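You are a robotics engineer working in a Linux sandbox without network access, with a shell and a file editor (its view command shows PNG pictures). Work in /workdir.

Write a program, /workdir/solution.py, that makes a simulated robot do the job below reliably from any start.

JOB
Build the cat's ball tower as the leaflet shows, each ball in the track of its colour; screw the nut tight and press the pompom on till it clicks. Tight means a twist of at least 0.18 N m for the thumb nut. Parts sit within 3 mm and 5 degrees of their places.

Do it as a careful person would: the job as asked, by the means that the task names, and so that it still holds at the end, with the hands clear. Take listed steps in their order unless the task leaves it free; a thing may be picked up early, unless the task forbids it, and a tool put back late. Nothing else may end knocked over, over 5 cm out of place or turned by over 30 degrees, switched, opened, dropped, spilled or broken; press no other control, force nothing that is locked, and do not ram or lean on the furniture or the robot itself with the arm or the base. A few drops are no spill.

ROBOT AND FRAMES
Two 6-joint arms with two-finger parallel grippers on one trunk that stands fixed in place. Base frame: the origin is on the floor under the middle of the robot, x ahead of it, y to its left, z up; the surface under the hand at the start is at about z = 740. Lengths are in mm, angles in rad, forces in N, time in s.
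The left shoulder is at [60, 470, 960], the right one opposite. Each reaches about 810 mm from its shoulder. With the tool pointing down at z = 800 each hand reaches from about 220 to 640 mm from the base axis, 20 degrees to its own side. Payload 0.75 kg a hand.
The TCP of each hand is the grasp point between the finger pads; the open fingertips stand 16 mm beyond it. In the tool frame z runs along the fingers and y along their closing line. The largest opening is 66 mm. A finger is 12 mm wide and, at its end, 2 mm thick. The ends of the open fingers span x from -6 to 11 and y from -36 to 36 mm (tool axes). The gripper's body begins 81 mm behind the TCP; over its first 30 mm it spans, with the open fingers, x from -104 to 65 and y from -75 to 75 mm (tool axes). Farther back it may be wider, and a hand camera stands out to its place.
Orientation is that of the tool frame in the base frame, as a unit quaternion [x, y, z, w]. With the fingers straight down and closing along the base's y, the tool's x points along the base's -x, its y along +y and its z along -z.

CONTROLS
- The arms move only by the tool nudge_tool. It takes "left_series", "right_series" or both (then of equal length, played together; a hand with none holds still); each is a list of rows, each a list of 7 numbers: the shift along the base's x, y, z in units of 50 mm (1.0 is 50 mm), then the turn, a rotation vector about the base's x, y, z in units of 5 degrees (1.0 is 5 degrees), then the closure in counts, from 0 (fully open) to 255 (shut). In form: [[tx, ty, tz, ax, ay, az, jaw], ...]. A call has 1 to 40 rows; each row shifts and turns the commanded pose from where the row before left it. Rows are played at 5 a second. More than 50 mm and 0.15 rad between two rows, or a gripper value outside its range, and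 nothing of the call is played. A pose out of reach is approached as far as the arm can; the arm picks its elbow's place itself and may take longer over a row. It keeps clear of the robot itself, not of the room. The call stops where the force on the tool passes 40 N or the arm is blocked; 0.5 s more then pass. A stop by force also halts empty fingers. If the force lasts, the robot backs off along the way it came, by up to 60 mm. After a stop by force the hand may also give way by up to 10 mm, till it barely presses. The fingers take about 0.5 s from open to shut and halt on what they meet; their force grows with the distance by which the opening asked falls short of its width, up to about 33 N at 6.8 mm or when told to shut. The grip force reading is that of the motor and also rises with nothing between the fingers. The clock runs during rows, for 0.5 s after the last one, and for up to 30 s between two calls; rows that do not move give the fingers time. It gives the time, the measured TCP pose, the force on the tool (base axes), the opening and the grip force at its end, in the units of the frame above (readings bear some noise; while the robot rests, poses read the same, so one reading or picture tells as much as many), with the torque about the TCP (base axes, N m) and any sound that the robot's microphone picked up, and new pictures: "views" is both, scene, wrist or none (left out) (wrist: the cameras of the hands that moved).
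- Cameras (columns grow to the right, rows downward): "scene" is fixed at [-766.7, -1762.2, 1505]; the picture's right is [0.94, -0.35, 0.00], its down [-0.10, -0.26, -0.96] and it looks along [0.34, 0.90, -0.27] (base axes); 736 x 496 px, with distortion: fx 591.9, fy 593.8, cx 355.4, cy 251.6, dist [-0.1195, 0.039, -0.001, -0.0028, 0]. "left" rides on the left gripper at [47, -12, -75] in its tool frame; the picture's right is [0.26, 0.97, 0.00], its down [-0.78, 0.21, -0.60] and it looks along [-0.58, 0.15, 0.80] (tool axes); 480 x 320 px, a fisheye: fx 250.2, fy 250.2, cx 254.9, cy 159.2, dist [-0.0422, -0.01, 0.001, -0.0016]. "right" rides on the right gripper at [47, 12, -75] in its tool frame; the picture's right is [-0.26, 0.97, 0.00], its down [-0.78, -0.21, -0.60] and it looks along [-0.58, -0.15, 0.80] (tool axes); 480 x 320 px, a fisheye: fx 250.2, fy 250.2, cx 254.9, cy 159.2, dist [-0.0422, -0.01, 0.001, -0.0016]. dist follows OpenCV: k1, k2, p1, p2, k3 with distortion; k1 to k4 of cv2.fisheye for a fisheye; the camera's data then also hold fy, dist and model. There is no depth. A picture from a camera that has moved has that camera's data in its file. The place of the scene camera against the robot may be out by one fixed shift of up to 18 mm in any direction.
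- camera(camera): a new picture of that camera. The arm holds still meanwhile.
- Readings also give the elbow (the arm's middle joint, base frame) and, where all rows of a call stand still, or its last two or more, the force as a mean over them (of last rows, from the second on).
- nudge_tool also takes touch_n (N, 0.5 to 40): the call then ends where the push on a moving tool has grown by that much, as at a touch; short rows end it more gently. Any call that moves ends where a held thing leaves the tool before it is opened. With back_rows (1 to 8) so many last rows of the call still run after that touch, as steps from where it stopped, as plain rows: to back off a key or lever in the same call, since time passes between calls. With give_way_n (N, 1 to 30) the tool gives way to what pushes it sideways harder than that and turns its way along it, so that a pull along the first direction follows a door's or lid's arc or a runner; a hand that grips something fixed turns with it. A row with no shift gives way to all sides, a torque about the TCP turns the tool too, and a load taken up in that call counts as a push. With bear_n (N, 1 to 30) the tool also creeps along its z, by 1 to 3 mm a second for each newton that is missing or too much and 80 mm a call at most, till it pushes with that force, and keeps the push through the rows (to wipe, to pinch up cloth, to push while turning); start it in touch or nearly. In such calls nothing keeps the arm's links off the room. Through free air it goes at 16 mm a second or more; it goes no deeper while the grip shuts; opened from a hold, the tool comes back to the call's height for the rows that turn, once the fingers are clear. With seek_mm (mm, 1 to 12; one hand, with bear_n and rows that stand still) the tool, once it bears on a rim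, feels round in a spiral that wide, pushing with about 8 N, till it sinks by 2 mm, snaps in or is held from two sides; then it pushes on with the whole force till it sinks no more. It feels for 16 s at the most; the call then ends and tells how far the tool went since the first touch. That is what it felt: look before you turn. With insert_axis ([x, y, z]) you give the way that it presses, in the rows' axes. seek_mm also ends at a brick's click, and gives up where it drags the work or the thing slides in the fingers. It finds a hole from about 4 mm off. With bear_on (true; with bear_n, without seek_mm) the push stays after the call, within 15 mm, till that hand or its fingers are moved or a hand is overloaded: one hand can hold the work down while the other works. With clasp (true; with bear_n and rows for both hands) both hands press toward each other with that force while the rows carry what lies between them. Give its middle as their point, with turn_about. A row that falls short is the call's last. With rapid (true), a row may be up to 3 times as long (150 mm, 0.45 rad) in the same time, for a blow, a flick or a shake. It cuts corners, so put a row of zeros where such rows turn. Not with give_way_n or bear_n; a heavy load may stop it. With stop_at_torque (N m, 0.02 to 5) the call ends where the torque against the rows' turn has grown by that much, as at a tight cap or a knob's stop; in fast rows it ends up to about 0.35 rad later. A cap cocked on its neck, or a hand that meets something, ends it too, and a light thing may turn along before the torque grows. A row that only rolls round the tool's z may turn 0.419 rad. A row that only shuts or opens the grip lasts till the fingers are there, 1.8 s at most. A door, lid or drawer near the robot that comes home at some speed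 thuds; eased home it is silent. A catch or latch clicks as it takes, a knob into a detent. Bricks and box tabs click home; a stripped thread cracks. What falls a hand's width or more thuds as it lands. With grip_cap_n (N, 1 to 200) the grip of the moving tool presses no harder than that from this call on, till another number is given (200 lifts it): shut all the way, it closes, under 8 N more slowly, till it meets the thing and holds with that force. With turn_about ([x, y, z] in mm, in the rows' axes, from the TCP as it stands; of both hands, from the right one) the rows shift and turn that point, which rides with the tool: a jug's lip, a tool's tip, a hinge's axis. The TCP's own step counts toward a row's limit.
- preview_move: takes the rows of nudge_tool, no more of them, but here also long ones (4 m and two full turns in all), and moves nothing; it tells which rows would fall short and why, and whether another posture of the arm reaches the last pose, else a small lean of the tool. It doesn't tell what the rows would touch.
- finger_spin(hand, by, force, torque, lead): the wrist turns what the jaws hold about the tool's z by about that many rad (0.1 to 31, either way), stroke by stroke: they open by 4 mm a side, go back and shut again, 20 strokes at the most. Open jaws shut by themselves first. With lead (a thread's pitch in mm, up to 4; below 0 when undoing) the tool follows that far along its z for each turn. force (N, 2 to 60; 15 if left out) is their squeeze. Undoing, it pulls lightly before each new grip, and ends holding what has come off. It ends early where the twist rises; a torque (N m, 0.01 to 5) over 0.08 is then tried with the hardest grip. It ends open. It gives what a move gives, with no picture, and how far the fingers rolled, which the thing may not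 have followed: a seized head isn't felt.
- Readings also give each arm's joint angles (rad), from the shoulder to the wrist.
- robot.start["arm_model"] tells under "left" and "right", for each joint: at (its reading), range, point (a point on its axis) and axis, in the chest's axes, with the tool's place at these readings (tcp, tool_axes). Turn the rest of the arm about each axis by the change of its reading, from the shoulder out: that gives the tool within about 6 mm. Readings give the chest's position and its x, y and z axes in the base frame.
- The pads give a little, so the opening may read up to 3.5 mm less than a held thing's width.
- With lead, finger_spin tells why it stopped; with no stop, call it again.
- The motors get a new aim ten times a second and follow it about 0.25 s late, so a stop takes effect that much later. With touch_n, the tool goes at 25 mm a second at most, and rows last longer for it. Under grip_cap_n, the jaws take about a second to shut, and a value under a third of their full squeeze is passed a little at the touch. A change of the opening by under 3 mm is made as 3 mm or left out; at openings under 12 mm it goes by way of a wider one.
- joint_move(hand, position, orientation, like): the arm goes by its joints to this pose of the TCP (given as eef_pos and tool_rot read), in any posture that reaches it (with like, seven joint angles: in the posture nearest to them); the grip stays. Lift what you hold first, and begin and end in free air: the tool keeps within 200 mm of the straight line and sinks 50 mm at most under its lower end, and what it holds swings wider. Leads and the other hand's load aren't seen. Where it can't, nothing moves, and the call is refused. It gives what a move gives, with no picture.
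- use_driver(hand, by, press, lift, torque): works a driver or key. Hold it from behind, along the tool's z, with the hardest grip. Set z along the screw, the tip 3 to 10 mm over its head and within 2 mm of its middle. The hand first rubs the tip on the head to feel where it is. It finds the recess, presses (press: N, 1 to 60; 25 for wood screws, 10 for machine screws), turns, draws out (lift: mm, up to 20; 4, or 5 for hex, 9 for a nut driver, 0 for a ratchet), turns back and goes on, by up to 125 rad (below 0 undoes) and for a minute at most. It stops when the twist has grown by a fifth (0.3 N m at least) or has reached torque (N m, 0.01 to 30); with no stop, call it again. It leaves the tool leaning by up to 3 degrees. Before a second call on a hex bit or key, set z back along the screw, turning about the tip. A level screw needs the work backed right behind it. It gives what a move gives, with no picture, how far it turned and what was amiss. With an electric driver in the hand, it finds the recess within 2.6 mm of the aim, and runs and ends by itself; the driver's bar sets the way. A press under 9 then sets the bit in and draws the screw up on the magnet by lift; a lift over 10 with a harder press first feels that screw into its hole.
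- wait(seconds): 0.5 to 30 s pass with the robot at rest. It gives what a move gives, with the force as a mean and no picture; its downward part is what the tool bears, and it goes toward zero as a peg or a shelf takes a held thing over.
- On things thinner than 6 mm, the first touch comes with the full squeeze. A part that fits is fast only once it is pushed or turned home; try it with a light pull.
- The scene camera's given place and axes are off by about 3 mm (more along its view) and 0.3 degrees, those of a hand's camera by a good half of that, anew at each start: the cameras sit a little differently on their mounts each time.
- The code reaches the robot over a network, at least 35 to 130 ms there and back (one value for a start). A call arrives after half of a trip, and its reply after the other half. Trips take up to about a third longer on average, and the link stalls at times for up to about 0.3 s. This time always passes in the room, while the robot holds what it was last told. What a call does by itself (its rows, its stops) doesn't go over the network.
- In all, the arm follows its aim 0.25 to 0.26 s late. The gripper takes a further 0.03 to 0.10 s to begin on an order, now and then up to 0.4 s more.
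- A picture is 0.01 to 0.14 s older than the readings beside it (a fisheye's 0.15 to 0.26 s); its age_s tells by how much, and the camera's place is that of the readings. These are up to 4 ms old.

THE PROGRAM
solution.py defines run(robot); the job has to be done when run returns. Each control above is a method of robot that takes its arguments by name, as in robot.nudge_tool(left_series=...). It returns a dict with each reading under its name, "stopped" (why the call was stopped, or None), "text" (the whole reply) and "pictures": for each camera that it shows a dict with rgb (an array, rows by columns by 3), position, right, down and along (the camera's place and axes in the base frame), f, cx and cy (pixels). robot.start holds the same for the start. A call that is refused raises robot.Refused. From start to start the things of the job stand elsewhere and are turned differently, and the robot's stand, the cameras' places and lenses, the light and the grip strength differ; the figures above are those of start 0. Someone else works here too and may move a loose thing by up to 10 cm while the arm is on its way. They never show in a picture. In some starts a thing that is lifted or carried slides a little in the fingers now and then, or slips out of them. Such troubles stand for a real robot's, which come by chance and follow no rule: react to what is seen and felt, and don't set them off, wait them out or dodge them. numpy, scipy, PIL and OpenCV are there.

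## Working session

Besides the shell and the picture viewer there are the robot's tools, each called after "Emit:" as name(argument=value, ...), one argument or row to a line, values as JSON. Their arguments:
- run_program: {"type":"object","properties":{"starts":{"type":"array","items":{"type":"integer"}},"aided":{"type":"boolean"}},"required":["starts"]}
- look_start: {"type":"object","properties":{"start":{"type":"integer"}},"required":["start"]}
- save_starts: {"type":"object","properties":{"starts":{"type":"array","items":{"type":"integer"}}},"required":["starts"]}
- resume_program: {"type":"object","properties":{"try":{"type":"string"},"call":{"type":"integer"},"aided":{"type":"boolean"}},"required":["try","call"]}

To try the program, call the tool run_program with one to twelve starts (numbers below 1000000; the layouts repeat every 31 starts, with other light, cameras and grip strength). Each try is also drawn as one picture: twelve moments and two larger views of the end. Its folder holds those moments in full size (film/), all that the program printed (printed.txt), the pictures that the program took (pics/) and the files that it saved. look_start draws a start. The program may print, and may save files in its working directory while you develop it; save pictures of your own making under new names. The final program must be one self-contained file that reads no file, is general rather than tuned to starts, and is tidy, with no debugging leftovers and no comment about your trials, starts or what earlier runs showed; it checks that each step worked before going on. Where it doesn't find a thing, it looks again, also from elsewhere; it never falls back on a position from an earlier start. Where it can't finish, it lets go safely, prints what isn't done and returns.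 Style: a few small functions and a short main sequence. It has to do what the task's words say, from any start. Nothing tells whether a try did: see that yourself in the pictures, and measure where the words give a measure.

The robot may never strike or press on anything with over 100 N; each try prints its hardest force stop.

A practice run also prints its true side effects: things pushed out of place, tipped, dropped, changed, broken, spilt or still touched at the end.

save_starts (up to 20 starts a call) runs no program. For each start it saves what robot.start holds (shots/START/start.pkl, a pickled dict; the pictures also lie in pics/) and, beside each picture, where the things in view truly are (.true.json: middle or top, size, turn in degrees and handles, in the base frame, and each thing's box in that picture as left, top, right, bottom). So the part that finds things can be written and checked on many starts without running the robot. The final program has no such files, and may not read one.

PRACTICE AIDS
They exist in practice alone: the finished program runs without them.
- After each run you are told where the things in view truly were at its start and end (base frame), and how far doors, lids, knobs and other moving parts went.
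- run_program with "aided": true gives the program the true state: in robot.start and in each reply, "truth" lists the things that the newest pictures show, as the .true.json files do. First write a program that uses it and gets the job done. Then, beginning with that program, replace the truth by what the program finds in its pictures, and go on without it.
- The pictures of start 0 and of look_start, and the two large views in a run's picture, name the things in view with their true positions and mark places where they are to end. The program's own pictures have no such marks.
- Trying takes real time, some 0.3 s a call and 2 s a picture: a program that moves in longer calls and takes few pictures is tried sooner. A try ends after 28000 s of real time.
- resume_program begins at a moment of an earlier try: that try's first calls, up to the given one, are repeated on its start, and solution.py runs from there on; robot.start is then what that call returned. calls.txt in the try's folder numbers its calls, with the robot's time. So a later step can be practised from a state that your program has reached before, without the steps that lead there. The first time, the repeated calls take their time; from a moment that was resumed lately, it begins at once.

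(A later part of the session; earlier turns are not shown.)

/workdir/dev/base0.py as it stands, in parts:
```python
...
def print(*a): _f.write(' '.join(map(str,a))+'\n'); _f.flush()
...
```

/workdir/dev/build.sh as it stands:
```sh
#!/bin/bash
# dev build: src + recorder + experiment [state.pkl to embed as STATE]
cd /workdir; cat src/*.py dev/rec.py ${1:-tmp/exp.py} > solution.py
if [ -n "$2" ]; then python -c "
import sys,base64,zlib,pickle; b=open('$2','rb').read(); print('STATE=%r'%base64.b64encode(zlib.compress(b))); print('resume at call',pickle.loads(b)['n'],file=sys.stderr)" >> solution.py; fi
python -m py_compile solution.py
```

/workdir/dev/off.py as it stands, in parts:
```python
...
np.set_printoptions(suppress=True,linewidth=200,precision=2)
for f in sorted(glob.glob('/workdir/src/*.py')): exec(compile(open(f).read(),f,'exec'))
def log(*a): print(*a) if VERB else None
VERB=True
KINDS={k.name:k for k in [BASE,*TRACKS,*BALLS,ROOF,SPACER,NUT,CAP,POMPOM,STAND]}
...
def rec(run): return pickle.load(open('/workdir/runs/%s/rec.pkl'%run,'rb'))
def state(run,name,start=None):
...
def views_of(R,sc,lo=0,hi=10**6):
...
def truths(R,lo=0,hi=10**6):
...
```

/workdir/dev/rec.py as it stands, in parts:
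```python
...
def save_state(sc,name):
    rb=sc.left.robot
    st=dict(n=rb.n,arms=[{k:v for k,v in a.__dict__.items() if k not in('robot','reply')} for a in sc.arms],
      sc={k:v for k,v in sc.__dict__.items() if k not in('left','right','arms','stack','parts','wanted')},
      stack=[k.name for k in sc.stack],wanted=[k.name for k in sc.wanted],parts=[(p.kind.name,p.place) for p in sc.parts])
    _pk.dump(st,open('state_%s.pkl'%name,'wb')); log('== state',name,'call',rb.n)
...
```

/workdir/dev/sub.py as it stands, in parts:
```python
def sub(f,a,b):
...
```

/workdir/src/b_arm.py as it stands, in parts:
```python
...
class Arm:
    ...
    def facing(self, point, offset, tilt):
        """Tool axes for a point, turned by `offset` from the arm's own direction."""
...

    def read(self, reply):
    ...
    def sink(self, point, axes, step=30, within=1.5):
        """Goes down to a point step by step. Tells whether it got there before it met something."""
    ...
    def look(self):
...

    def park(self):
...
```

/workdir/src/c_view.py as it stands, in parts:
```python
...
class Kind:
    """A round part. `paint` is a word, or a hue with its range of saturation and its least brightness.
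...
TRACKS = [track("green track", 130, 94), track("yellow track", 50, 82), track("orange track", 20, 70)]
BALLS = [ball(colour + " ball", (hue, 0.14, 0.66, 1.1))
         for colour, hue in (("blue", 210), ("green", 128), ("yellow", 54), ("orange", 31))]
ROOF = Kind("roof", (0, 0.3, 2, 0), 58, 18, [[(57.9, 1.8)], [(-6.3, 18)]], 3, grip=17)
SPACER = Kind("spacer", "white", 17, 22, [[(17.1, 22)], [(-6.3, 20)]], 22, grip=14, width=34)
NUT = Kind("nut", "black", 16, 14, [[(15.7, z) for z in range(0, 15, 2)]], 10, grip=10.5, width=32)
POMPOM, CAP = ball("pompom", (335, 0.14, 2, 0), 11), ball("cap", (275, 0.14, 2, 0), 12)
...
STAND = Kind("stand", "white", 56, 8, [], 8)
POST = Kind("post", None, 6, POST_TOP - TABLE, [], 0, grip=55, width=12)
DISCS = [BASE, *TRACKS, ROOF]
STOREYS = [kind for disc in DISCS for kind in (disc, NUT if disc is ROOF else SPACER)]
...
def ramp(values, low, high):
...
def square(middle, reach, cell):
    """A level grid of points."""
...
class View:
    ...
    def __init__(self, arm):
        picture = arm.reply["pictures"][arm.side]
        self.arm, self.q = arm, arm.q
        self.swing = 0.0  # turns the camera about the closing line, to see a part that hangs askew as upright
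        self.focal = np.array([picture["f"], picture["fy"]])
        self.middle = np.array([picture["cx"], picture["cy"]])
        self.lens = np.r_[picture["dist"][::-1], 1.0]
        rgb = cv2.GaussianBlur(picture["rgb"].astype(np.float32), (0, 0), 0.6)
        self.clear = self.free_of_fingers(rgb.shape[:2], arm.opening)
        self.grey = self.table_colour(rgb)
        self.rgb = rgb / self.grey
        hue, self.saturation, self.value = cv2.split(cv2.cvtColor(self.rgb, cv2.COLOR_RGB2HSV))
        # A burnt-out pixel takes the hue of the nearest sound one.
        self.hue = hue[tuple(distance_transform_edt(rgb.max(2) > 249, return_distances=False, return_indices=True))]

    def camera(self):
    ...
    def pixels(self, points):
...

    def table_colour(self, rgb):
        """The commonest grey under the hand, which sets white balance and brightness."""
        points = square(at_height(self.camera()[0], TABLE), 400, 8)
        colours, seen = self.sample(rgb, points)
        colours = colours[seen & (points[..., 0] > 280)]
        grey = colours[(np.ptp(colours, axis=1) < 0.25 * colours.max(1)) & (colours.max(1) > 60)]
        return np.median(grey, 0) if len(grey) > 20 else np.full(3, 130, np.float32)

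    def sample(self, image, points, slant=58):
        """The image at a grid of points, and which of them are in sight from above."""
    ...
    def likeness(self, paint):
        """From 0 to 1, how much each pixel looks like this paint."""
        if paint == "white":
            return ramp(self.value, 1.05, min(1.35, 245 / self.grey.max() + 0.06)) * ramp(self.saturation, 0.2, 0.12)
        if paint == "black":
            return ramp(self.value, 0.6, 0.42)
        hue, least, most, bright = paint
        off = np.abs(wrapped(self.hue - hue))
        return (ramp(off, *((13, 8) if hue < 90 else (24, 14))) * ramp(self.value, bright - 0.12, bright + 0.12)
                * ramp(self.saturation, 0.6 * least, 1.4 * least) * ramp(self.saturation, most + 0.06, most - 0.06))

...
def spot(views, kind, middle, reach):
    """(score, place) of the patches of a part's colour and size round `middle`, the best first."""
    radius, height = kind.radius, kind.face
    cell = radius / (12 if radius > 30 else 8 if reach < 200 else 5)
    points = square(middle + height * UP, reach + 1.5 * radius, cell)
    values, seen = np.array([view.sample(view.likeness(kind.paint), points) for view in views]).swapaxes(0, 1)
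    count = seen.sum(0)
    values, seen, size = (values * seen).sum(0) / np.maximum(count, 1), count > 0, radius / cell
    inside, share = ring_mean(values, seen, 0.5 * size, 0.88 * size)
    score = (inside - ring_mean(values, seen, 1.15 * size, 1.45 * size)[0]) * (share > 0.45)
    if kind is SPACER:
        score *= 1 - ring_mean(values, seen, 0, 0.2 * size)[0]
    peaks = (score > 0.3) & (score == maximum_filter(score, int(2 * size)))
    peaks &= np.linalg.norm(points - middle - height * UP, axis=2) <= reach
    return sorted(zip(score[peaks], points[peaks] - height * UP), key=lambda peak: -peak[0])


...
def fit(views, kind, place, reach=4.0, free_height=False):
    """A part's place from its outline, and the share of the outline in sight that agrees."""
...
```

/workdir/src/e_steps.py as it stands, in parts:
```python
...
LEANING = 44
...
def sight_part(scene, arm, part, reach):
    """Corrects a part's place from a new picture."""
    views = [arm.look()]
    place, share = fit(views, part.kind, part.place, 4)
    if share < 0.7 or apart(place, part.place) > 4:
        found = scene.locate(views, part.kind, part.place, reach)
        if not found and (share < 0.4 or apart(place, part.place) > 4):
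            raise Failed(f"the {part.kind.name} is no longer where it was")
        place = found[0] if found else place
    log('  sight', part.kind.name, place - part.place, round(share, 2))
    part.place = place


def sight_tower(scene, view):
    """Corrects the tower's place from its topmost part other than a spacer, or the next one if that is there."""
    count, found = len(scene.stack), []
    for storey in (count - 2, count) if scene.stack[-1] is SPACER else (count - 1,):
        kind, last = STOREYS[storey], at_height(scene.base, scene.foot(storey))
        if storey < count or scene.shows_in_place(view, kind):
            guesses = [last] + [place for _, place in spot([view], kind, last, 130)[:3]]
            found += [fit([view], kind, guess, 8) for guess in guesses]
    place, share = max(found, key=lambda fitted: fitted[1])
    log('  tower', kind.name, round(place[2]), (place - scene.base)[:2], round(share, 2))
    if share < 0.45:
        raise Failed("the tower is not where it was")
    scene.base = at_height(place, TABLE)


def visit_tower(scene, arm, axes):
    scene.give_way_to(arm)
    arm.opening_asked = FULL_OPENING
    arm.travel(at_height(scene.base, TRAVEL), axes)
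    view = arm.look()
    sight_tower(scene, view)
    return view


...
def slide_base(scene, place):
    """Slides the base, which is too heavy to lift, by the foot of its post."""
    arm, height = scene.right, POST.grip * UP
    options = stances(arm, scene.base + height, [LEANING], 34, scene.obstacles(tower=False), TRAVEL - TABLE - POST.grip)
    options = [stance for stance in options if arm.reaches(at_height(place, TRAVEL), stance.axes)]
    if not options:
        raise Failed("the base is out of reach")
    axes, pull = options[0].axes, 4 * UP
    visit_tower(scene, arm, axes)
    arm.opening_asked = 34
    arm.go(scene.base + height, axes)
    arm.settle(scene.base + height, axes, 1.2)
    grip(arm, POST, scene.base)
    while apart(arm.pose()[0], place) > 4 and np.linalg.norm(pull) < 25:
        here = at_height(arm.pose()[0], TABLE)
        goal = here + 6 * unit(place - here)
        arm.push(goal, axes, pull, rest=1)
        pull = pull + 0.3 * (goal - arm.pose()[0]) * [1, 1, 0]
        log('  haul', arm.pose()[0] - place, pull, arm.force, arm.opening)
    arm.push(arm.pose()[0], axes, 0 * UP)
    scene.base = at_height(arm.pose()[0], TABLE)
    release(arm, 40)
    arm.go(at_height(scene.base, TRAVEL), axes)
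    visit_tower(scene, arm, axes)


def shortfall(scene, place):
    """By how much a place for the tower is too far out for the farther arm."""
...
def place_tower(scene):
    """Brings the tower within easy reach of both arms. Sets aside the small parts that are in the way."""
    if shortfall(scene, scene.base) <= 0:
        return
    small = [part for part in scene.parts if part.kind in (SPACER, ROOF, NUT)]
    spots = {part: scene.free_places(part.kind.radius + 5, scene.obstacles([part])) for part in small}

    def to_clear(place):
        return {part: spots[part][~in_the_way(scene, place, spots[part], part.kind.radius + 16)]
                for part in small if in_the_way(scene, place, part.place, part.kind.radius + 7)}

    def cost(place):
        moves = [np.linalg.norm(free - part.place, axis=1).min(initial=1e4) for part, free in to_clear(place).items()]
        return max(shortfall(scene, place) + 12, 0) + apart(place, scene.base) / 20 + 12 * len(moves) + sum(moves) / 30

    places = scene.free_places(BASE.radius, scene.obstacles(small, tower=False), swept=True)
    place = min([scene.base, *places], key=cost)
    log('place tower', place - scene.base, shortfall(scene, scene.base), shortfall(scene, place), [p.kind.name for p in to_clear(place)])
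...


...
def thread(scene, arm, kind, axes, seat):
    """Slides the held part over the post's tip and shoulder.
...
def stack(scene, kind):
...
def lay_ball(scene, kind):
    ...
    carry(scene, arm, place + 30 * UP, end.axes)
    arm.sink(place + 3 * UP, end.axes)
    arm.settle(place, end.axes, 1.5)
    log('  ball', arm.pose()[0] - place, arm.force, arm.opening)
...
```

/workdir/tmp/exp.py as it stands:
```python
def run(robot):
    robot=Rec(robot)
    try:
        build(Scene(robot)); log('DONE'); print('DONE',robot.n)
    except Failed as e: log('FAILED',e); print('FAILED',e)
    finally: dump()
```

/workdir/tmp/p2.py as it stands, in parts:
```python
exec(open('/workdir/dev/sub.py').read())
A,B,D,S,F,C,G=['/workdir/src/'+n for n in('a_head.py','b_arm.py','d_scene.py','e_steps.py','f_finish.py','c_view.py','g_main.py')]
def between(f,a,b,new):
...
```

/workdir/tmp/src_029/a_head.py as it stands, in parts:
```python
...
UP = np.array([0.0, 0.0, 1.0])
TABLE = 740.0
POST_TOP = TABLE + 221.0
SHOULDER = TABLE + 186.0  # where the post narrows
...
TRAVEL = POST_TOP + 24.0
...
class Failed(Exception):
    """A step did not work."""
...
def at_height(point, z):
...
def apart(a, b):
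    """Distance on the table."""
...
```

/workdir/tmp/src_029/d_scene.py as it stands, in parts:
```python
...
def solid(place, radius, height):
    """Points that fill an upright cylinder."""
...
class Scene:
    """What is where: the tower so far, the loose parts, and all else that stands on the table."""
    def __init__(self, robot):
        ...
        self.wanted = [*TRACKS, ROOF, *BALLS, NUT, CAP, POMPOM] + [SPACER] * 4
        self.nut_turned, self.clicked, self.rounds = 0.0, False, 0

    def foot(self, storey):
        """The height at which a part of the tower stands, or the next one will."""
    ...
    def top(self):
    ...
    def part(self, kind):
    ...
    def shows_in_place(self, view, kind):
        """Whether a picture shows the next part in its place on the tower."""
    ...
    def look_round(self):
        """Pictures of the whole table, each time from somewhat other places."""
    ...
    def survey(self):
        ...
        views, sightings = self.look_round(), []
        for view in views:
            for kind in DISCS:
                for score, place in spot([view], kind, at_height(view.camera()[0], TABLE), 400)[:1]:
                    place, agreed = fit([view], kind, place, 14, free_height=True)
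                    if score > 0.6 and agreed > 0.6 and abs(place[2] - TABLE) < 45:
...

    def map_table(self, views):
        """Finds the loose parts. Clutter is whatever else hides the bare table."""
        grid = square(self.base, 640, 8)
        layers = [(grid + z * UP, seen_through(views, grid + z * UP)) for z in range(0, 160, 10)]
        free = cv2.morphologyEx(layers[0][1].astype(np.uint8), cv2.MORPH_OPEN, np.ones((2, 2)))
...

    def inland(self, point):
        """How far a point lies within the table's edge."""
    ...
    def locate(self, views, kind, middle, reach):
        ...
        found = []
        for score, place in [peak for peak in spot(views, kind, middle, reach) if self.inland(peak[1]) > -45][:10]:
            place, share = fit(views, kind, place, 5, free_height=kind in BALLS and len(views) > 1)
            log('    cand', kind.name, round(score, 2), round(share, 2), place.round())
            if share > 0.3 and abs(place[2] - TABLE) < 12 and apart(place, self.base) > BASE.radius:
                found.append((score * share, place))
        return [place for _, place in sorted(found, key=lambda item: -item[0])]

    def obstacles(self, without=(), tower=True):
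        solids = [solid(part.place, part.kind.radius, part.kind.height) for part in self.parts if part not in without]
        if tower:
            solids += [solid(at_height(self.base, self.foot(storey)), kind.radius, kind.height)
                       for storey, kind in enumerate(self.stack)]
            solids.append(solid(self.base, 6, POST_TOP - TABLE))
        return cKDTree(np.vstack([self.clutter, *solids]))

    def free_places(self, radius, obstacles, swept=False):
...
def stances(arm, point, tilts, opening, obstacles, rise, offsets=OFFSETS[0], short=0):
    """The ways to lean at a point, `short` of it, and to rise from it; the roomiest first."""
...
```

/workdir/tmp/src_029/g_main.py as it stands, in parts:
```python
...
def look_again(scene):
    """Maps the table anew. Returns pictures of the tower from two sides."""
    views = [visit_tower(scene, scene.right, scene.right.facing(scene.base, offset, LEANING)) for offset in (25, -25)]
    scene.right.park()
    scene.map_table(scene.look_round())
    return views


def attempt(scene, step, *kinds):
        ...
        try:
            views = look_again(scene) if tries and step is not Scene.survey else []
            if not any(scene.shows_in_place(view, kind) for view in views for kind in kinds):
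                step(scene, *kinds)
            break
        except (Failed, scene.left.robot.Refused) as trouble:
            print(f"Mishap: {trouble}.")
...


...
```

View /workdir/tmp/v.png

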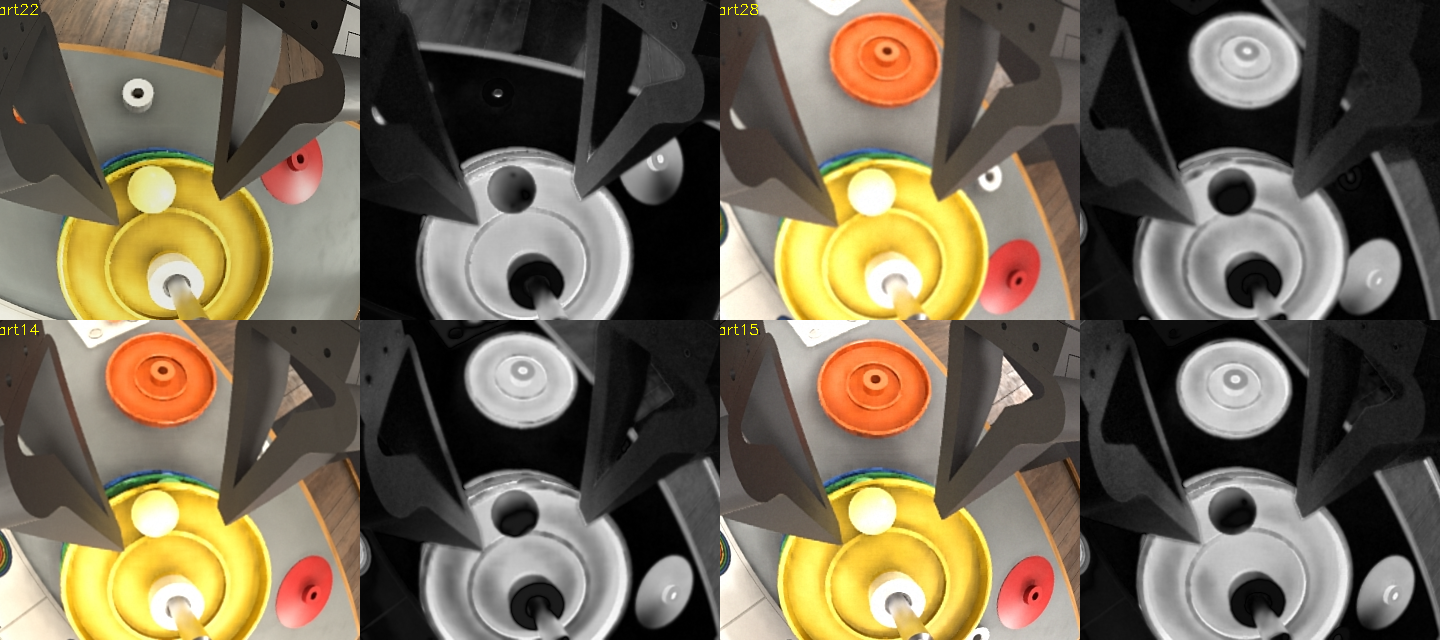

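```bash
cd /workdir; cat > dev/reg.py <<'EOF'
# regression of map_table on recorded surveys
exec(open('/workdir/dev/off.py').read()); VERB=False
import os
N={'green track':TRACKS[0],'yellow track':TRACKS[1],'orange track':TRACKS[2],'tower roof':ROOF,'tower spacer':SPACER,'thumb nut':NUT,**{b.name:b for b in BALLS}}
def one(run):
    global log
    R=rec(run); sc=state(run,'survey'); n=pickle.load(open('/workdir/runs/%s/state_survey.pkl'%run,'rb'))['n']
    V=views_of(R,sc,0,n)[-16:]; T=truths(R,0,n); C=[]
    log=lambda *a: C.append(a) if a[0].startswith('    cand') else None
    sc.map_table(V); miss=[]; sc_={}; false={}
    for t in T:
        k=N.get(t['name'])
        if k and min([apart(p.place,t['centre']) for p in sc.parts if p.kind is k]+[99])>22: miss.append(k.name)
    if not any(p.kind is CAP for p in sc.parts): miss.append('teaser')
    for _,name,score,share,place in C:
        ok=any(apart(p.place,place)<3 and p.kind.name==name for p in sc.parts)
        d=sc_ if ok else false
        if ok: d[name]=min(d.get(name,(9,9)),(round(float(score),2),round(float(share),2)))
        elif share>0.3 and abs(place[2]-TABLE)<12 and apart(place,sc.base)>106: d[name]=max(d.get(name,0),round(float(score*share),2))
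    return run,miss,sc_,false
if __name__=='__main__':
    from multiprocessing import Pool
    runs=sorted(os.path.basename(d) for a in sys.argv[1:] for d in glob.glob('/workdir/runs/'+a) if os.path.exists(d+'/state_survey.pkl'))
    out=Pool(2).map(one,runs)
    print('missed',[(r,m) for r,m,_,_ in out if m])
    for k in KINDS:
        v=sorted(o[2][k] for o in out if k in o[2]); f=sorted((o[3].get(k,0) for o in out),reverse=True)
        if v: print(k,'lowest',v[:3],'least share',min(x[1] for x in v),'false',f[:3])
EOF
time python dev/reg.py '02[789]_start*'
```

```text
missed []
green track lowest [(0.76, 0.79), (0.77, 0.81), (0.83, 0.82)] least share 0.77 false [0, 0, 0]
yellow track lowest [(0.97, 0.87), (0.98, 0.93), (0.98, 0.93)] least share 0.75 false [0, 0, 0]
orange track lowest [(0.9, 0.89), (0.93, 0.76), (0.93, 0.95)] least share 0.76 false [0, 0, 0]
blue ball lowest [(0.71, 0.97), (0.73, 0.97), (0.78, 0.98)] least share 0.91 false [0.31, 0.26, 0.22]
green ball lowest [(0.71, 0.88), (0.76, 0.88), (0.76, 0.99)] least share 0.88 false [0.28, 0.27, 0.27]
yellow ball lowest [(0.42, 0.76), (0.5, 0.89), (0.51, 0.82)] least share 0.76 false [0.14, 0, 0]
orange ball lowest [(0.56, 0.7), (0.56, 0.93), (0.57, 0.87)] least share 0.7 false [0.35, 0.33, 0.31]
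roof lowest [(0.95, 0.95), (0.95, 0.96), (0.96, 0.93)] least share 0.93 false [0, 0, 0]
spacer lowest [(0.54, 0.89), (0.67, 0.96), (0.69, 0.92)] least share 0.89 false [0.21, 0.17, 0.16]
nut lowest [(0.63, 0.71), (0.63, 0.78), (0.7, 0.98)] least share 0.71 false [0.69, 0.59, 0.58]
cap lowest [(0.47, 1.0), (0.48, 1.0), (0.49, 1.0)] least share 1.0 false [0.53, 0.53, 0.49]
pompom lowest [(0.48, 0.94), (0.49, 0.8), (0.49, 0.92)] least share 0.79 false [0.15, 0, 0]
real	3m3.338s
user	5m36.300s
sys	0m3.524s
```

```bash
cd /workdir; cat > tmp/t3.py <<'EOF'
exec(open('/workdir/dev/off.py').read())
import re,os
ims=[]
for f in sorted(glob.glob('runs/02[89]_start*/out.txt')):
    L=open(f).read().split('== state survey')[0]
    c=[(float(a)*float(b),np.array(p.split(),float)) for a,b,p in re.findall(r'cand nut (\S+) (\S+) \[(.*)\]',L)]
    c.sort(key=lambda x:-x[0]); run=f.split('/')[1]
    if len(c)>1 and c[1][0]>0.35:
        print(run,[(round(s,2),p[:2].astype(int).tolist()) for s,p in c[:3]])
        R=rec(run); sc=state(run,'survey'); V=views_of(R,sc,0,46); p=c[1][1]
        v=min((v for v in V if v.sample(v.value,p[None,None])[1].all()),key=lambda v:apart(v.camera()[0],p))
        x,y=v.pixels(p+7*UP); im=cv2.getRectSubPix(v.raw,(100,100),(float(x),float(y)))[::-1,::-1,::-1]
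        ims.append(cv2.resize(im.copy(),(200,200),interpolation=cv2.INTER_CUBIC))
cv2.imwrite('tmp/v.png',np.hstack(ims[:7]))
EOF
python tmp/t3.py
```

```text
028_start10 [(0.94, [612, -493]), (0.52, [907, 255]), (0.2, [1163, -321])]Traceback (most recent call last):
  File "/workdir/tmp/t3.py", line 11, in <module>
    v=min((v for v in V if v.sample(v.value,p[None,None])[1].all()),key=lambda v:apart(v.camera()[0],p))
ValueError: min() iterable argument is empty
```

View /workdir/tmp/v.png

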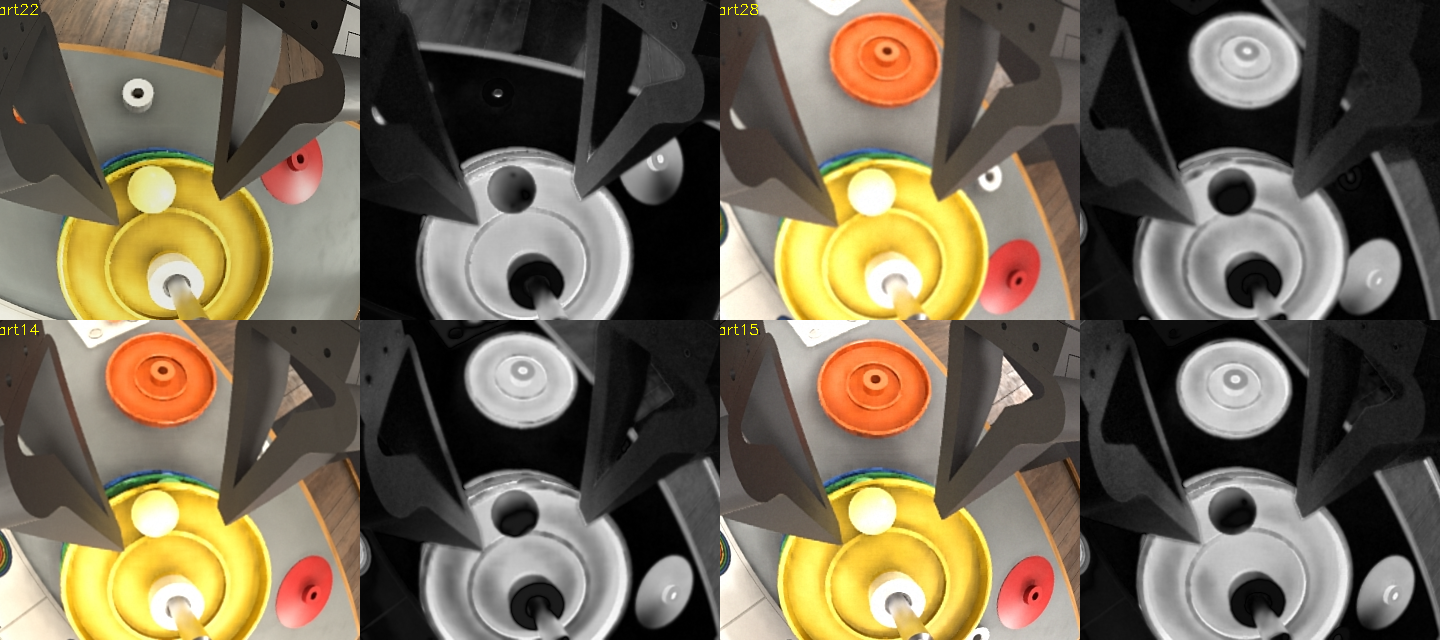

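```bash
cd /workdir; cat > tmp/t3.py <<'EOF'
import re,glob,numpy as np
for name in ('nut','orange ball','cap'):
  for f in sorted(glob.glob('runs/02[789]_start*/out.txt')):
    L=open(f).read().split('== state survey')[0]
    c=[(float(a)*float(b),np.array(p.split(),float)) for a,b,p in re.findall(r'cand %s (\S+) (\S+) \[(.*)\]'%name,L)]
    c.sort(key=lambda x:-x[0]); run=f.split('/')[1]
    if len(c)>1 and c[1][0]>0.55*c[0][0]: print(name,run,[(round(s,2),p.astype(int).tolist()) for s,p in c[:2]])
EOF
python tmp/t3.py
```

```text
nut 027_start0 [(0.84, [401, -460, 740]), (0.47, [863, 303, 740])]
nut 027_start9 [(0.77, [511, -482, 740]), (0.54, [908, 251, 740])]
nut 028_start13 [(0.75, [776, -343, 740]), (0.43, [960, 263, 740])]
nut 028_start16 [(0.54, [284, -325, 740]), (0.43, [862, 311, 740])]
nut 028_start22 [(0.9, [531, -461, 740]), (0.68, [861, 293, 740])]
nut 029_start1 [(0.87, [580, -455, 740]), (0.5, [861, 308, 740])]
nut 029_start14 [(0.85, [303, -453, 740]), (0.5, [859, 306, 740])]
nut 029_start15 [(0.86, [467, -459, 740]), (0.58, [872, 291, 740])]
nut 029_start16 [(0.55, [284, -324, 740]), (0.48, [860, 311, 740])]
nut 029_start17 [(0.83, [457, -436, 740]), (0.6, [858, 299, 740])]
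nut 029_start3 [(0.7, [507, -238, 740]), (0.46, [857, 254, 740])]
nut 029_start4 [(0.85, [463, -455, 740]), (0.53, [852, 303, 740])]
nut 029_start8 [(0.68, [758, -369, 740]), (0.49, [854, 251, 740])]
orange ball 027_start5 [(0.52, [520, -487, 740]), (0.3, [485, -655, 751])]
orange ball 028_start28 [(0.38, [244, -444, 742]), (0.27, [392, -598, 756])]
orange ball 029_start15 [(0.54, [407, -456, 741]), (0.33, [291, 399, 728])]
cap 027_start0 [(0.59, [592, -433, 740]), (0.39, [346, -593, 740])]
cap 027_start11 [(0.6, [602, -537, 740]), (0.35, [348, -699, 740])]
cap 027_start2 [(0.59, [280, -477, 740]), (0.43, [335, -592, 740])]
cap 027_start9 [(0.53, [759, -414, 740]), (0.38, [401, -648, 740])]
cap 028_start10 [(0.5, [551, -514, 740]), (0.43, [390, -642, 740])]
cap 028_start13 [(0.52, [632, -213, 740]), (0.32, [457, -641, 740])]
cap 028_start19 [(0.52, [689, -323, 740]), (0.44, [340, -596, 740])]
cap 028_start2 [(0.57, [280, -477, 740]), (0.45, [334, -592, 740])]
cap 028_start22 [(0.57, [745, -315, 740]), (0.32, [336, -604, 740])]
cap 029_start1 [(0.48, [654, -332, 740]), (0.29, [345, -591, 740])]
cap 029_start10 [(0.5, [552, -516, 740]), (0.46, [390, -644, 740])]
cap 029_start12 [(0.5, [532, -535, 740]), (0.41, [388, -647, 740])]
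cap 029_start14 [(0.5, [593, -199, 740]), (0.48, [341, -595, 740])]
cap 029_start15 [(0.53, [673, -351, 740]), (0.36, [338, -599, 740])]
cap 029_start3 [(0.59, [527, -525, 740]), (0.49, [340, -646, 740])]
cap 029_start4 [(0.6, [563, -458, 740]), (0.53, [340, -598, 740])]
cap 029_start6 [(0.53, [677, -330, 740]), (0.49, [349, -644, 740])]
cap 029_start7 [(0.53, [384, -598, 740]), (0.49, [580, -427, 740])]
cap 029_start8 [(0.52, [466, -484, 740]), (0.47, [334, -647, 740])]
```

```bash
cd /workdir; cat > tmp/ed.py <<'EOF'
exec(open('/workdir/dev/sub.py').read())
B,C,D,E,F,G=('/workdir/src/'+n for n in('b_arm.py','c_view.py','d_scene.py','e_steps.py','f_finish.py','g_main.py'))
sub(C,'''        # A burnt-out pixel takes the hue of the nearest sound one.
        self.hue = hue[tuple(distance_transform_edt(rgb.max(2) > 249, return_distances=False, return_indices=True))]
''','''        # A burnt-out pixel takes the hue and tint of the nearest sound one.
        sound = tuple(distance_transform_edt(rgb.max(2) > 249, return_distances=False, return_indices=True))
        self.hue, self.tint = hue[sound], np.maximum(self.saturation[sound], self.saturation)
''')
sub(C,"* ramp(self.saturation, 0.6 * least, 1.4 * least) *","* ramp(self.tint, 0.6 * least, 1.4 * least) *")
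sub(C,'''    def table_colour(self, rgb):''','''    def ignore(self, points):
        """Leaves out of the picture whatever these points cover."""
        cv2.fillConvexPoly(self.clear, cv2.convexHull(self.pixels(points).astype(np.int32)), 0)

    def table_colour(self, rgb):''')
sub(C,'''    radius, height = kind.radius, kind.face
''','''    radius, height = 14 if kind is CAP else kind.radius, kind.face
''')
sub(D,'''        grid = square(self.base, 640, 8)
''','''        for view in views:
            view.ignore(self.tower())
        grid = square(self.base, 640, 8)
''')
sub(D,'''        solids = [solid(part.place, part.kind.radius, part.kind.height) for part in self.parts if part not in without]
        if tower:
            solids += [solid(at_height(self.base, self.foot(storey)), kind.radius, kind.height)
                       for storey, kind in enumerate(self.stack)]
            solids.append(solid(self.base, 6, POST_TOP - TABLE))
        return cKDTree(np.vstack([self.clutter, *solids]))
''','''        solids = [solid(part.place, part.kind.radius, part.kind.height) for part in self.parts if part not in without]
        if tower:
            solids += [self.tower(), solid(self.base, POST.radius, POST.height)]
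        return cKDTree(np.vstack([self.clutter, *solids]))
''')
sub(D,'''    def obstacles(self, without''','''    def tower(self):
        """Points that fill the tower as it stands, without its post."""
        return np.vstack([solid(at_height(self.base, self.foot(storey)), kind.radius, kind.height)
                          for storey, kind in enumerate(self.stack)])

    def obstacles(self, without''')
sub(D,'''        for score, place in [peak for peak in spot(views, kind, middle, reach) if self.inland(peak[1]) > -45][:10]:
''','''        peaks = [(score, place) for score, place in spot(views, kind, middle, reach)
                 if self.inland(place) > -45 and min(apart(place, arm.shoulder) for arm in self.arms) < 790]
        for score, place in peaks[:10]:
''')
sub(D,'''                found.append((score * share, place))
''','''                doubts = sum(kind is missed.kind and apart(place, missed.place) < 12 for missed in self.missed)
                found.append((score * share / 3 ** doubts, place))
''')
sub(D,'''        self.nut_turned, self.clicked, self.rounds = 0.0, False, 0
''','''        self.missed = []  # parts that a closer look did not find where the map had them
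        self.nut_turned, self.clicked, self.rounds = 0.0, False, 0
''')
sub(E,'''            raise Failed(f"the {part.kind.name} is no longer where it was")
''','''            scene.missed.append(part)
            raise Failed(f"the {part.kind.name} is no longer where it was")
''')
s=open(E).read(); a=s.index('def sight_tower'); b=s.index('def visit_tower')
s=s[:a]+'''def find_tower(scene, view):
    """The tower's place from its topmost part other than a spacer, and the share of that part's outline that agrees."""
    count, found = len(scene.stack), []
    for storey in (count - 2, count) if scene.stack[-1] is SPACER else (count - 1,):
        kind, last = STOREYS[storey], at_height(scene.base, scene.foot(storey))
        if storey < count or scene.shows_in_place(view, kind):
            guesses = [last] + [place for _, place in spot([view], kind, last, 130)[:3]]
            found += [fit([view], kind, guess, 8) for guess in guesses]
    place, share = max(found, key=lambda fitted: fitted[1])
    log('  tower', kind.name, round(place[2]), (place - scene.base)[:2], round(share, 2))
    return at_height(place, TABLE), share


def sight_tower(scene, view):
    """Corrects the tower's place from a picture."""
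    place, share = find_tower(scene, view)
    if share < 0.45:
        raise Failed("the tower is not seen where it was")
    scene.base, before = place, scene.base
    if apart(place, before) > 20:
        raise Failed("the tower has been moved")


def check_tower(scene, arm):
    """Makes sure, looking past the held part, that the tower is still there."""
    place, share = find_tower(scene, arm.look())
    log('  check_tower', arm.load[0].kind.name, round(share, 2), round(apart(place, scene.base), 1))
    if share > 0.3 and apart(place, scene.base) > 10:
        raise Failed("the tower has been moved")


'''+s[b:]
open(E,'w').write(s)
sub(E,'''    sight_tower(scene, view)
    thread(''','''    sight_tower(scene, view)
    if kind not in DISCS:
        check_tower(scene, arm)
    thread(''')
sub(E,'''    arm.sink(place + 3 * UP, end.axes)
''','''    check_tower(scene, arm)
    arm.sink(place + 3 * UP, end.axes)
''')
sub(E,'''    """Slides the base, which is too heavy to lift, by the foot of its post."""
    arm, height = scene.right, POST.grip * UP
    options = stances(arm, scene.base + height, [LEANING], 34, scene.obstacles(tower=False), TRAVEL - TABLE - POST.grip)
''','''    """Slides the tower, which is too heavy to lift, by the lowest free stretch of its post."""
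    arm, height = scene.right, (scene.top() + 28 - TABLE) * UP
    options = stances(arm, scene.base + height, [LEANING], 34, scene.obstacles(tower=False), TRAVEL - TABLE - height[2])
''')
sub(C,'POST = Kind("post", None, 6, POST_TOP - TABLE, [], 0, grip=55, width=12)','POST = Kind("post", None, 6, POST_TOP - TABLE, [], 0, width=12)')
sub(E,'''    if shortfall(scene, scene.base) <= 0:
        return
''','''    if shortfall(scene, scene.base) <= (10 if scene.stack[1:] else 0) or scene.top() > SHOULDER - 30:
        return
''')
sub(G,'''    """Maps the table anew. Returns pictures of the tower from two sides."""
    views = [visit_tower(scene, scene.right, scene.right.facing(scene.base, offset, LEANING)) for offset in (25, -25)]
    scene.right.park()
    scene.map_table(scene.look_round())
    return views
''','''    """Maps the table anew. Returns pictures of the tower from two sides."""
    views = [visit_tower(scene, scene.right, scene.right.facing(scene.base, offset, LEANING)) for offset in (25, -25)]
    scene.right.park()
    scene.map_table(scene.look_round())
    return views
''')
sub(G,'''            views = look_again(scene) if tries and step is not Scene.survey else []
            if not any(scene.shows_in_place(view, kind) for view in views for kind in kinds):
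                step(scene, *kinds)
            break
''','''            if tries and step is not Scene.survey:
                if any(scene.shows_in_place(view, kind) for view in look_again(scene) for kind in kinds):
                    break
                place_tower(scene)
            step(scene, *kinds)
            break
''')
sub(G,'''                if any(scene.shows_in_place(view, kind) for view in look_again(scene) for kind in kinds):
''','''                views = look_again(scene)
                if any(scene.shows_in_place(view, kind) for view in views for kind in kinds):
''')
EOF
python tmp/ed.py; sed -i 's/    sc.parts=\[Part(KINDS\[n\],p) for n,p in st\[.parts.\]\]; /    sc.missed=[]; sc.parts=[Part(KINDS[n],p) for n,p in st["parts"]]; /' dev/off.py dev/rec.py; sed -i "s/'stack','parts','wanted')},/'stack','parts','wanted','missed')},/" dev/rec.py; python tmp/t2.py; python dev/reg.py '02[89]_start*'
```

```text
blue ball [0.86, 0.87, 0.85, 0.83, 0.8, 0.73, 0.73, 0.82, 0.83, 0.84, 0.85, 0.72, 0.88, 0.91, 0.88, 0.76, 0.93, 0.92]
green ball [0.99, 0.9, 0.73, 0.88, 0.94, 0.82, 0.95, 0.94, 0.94, 0.96, 0.98, 0.86, 0.92, 0.95, 0.92, 0.84, 0.98, 0.9]
yellow ball [0.99, 0.99, 0.97, 0.97, 0.73, 0.84, 0.84, 0.99, 1.0, 0.93, 0.83, 0.91, 0.98, 0.97, 1.0, 0.94, 0.72, 0.99]
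orange ball [0.91, 0.97, 0.97, 1.0, 0.98, 0.96, 0.93, 0.97, 0.96, 0.99, 0.99, 0.99, 1.0, 0.99, 0.96, 0.96, 0.92, 1.0]
missed []
green track lowest [(0.76, 0.79), (0.77, 0.81), (0.84, 0.77)] least share 0.77 false [0, 0, 0]
yellow track lowest [(0.97, 0.87), (0.98, 0.93), (0.98, 0.93)] least share 0.75 false [0, 0, 0]
orange track lowest [(0.9, 0.89), (0.93, 0.76), (0.93, 0.95)] least share 0.76 false [0, 0, 0]
blue ball lowest [(0.71, 0.97), (0.78, 0.98), (0.79, 0.94)] least share 0.91 false [0.31, 0, 0]
green ball lowest [(0.67, 0.88), (0.74, 1.0), (0.76, 0.99)] least share 0.88 false [0.26, 0.26, 0.24]
yellow ball lowest [(0.42, 0.76), (0.53, 0.81), (0.59, 0.92)] least share 0.76 false [0, 0, 0]
orange ball lowest [(0.52, 0.96), (0.56, 0.93), (0.57, 0.7)] least share 0.7 false [0.33, 0.31, 0.31]
roof lowest [(0.96, 0.96), (0.96, 0.96), (0.97, 0.93)] least share 0.93 false [0, 0, 0]
spacer lowest [(0.54, 0.89), (0.69, 0.92), (0.69, 0.95)] least share 0.89 false [0.21, 0.17, 0.16]
nut lowest [(0.63, 0.71), (0.63, 0.78), (0.7, 0.98)] least share 0.71 false [0.33, 0.28, 0.24]
cap lowest [(0.67, 1.0), (0.68, 1.0), (0.7, 1.0)] least share 1.0 false [0.52, 0.47, 0.47]
pompom lowest [(0.48, 0.94), (0.49, 0.8), (0.5, 0.95)] least share 0.79 false [0, 0, 0]
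```

```bash
cd /workdir; bash dev/build.sh
```

```text
(no output)
```

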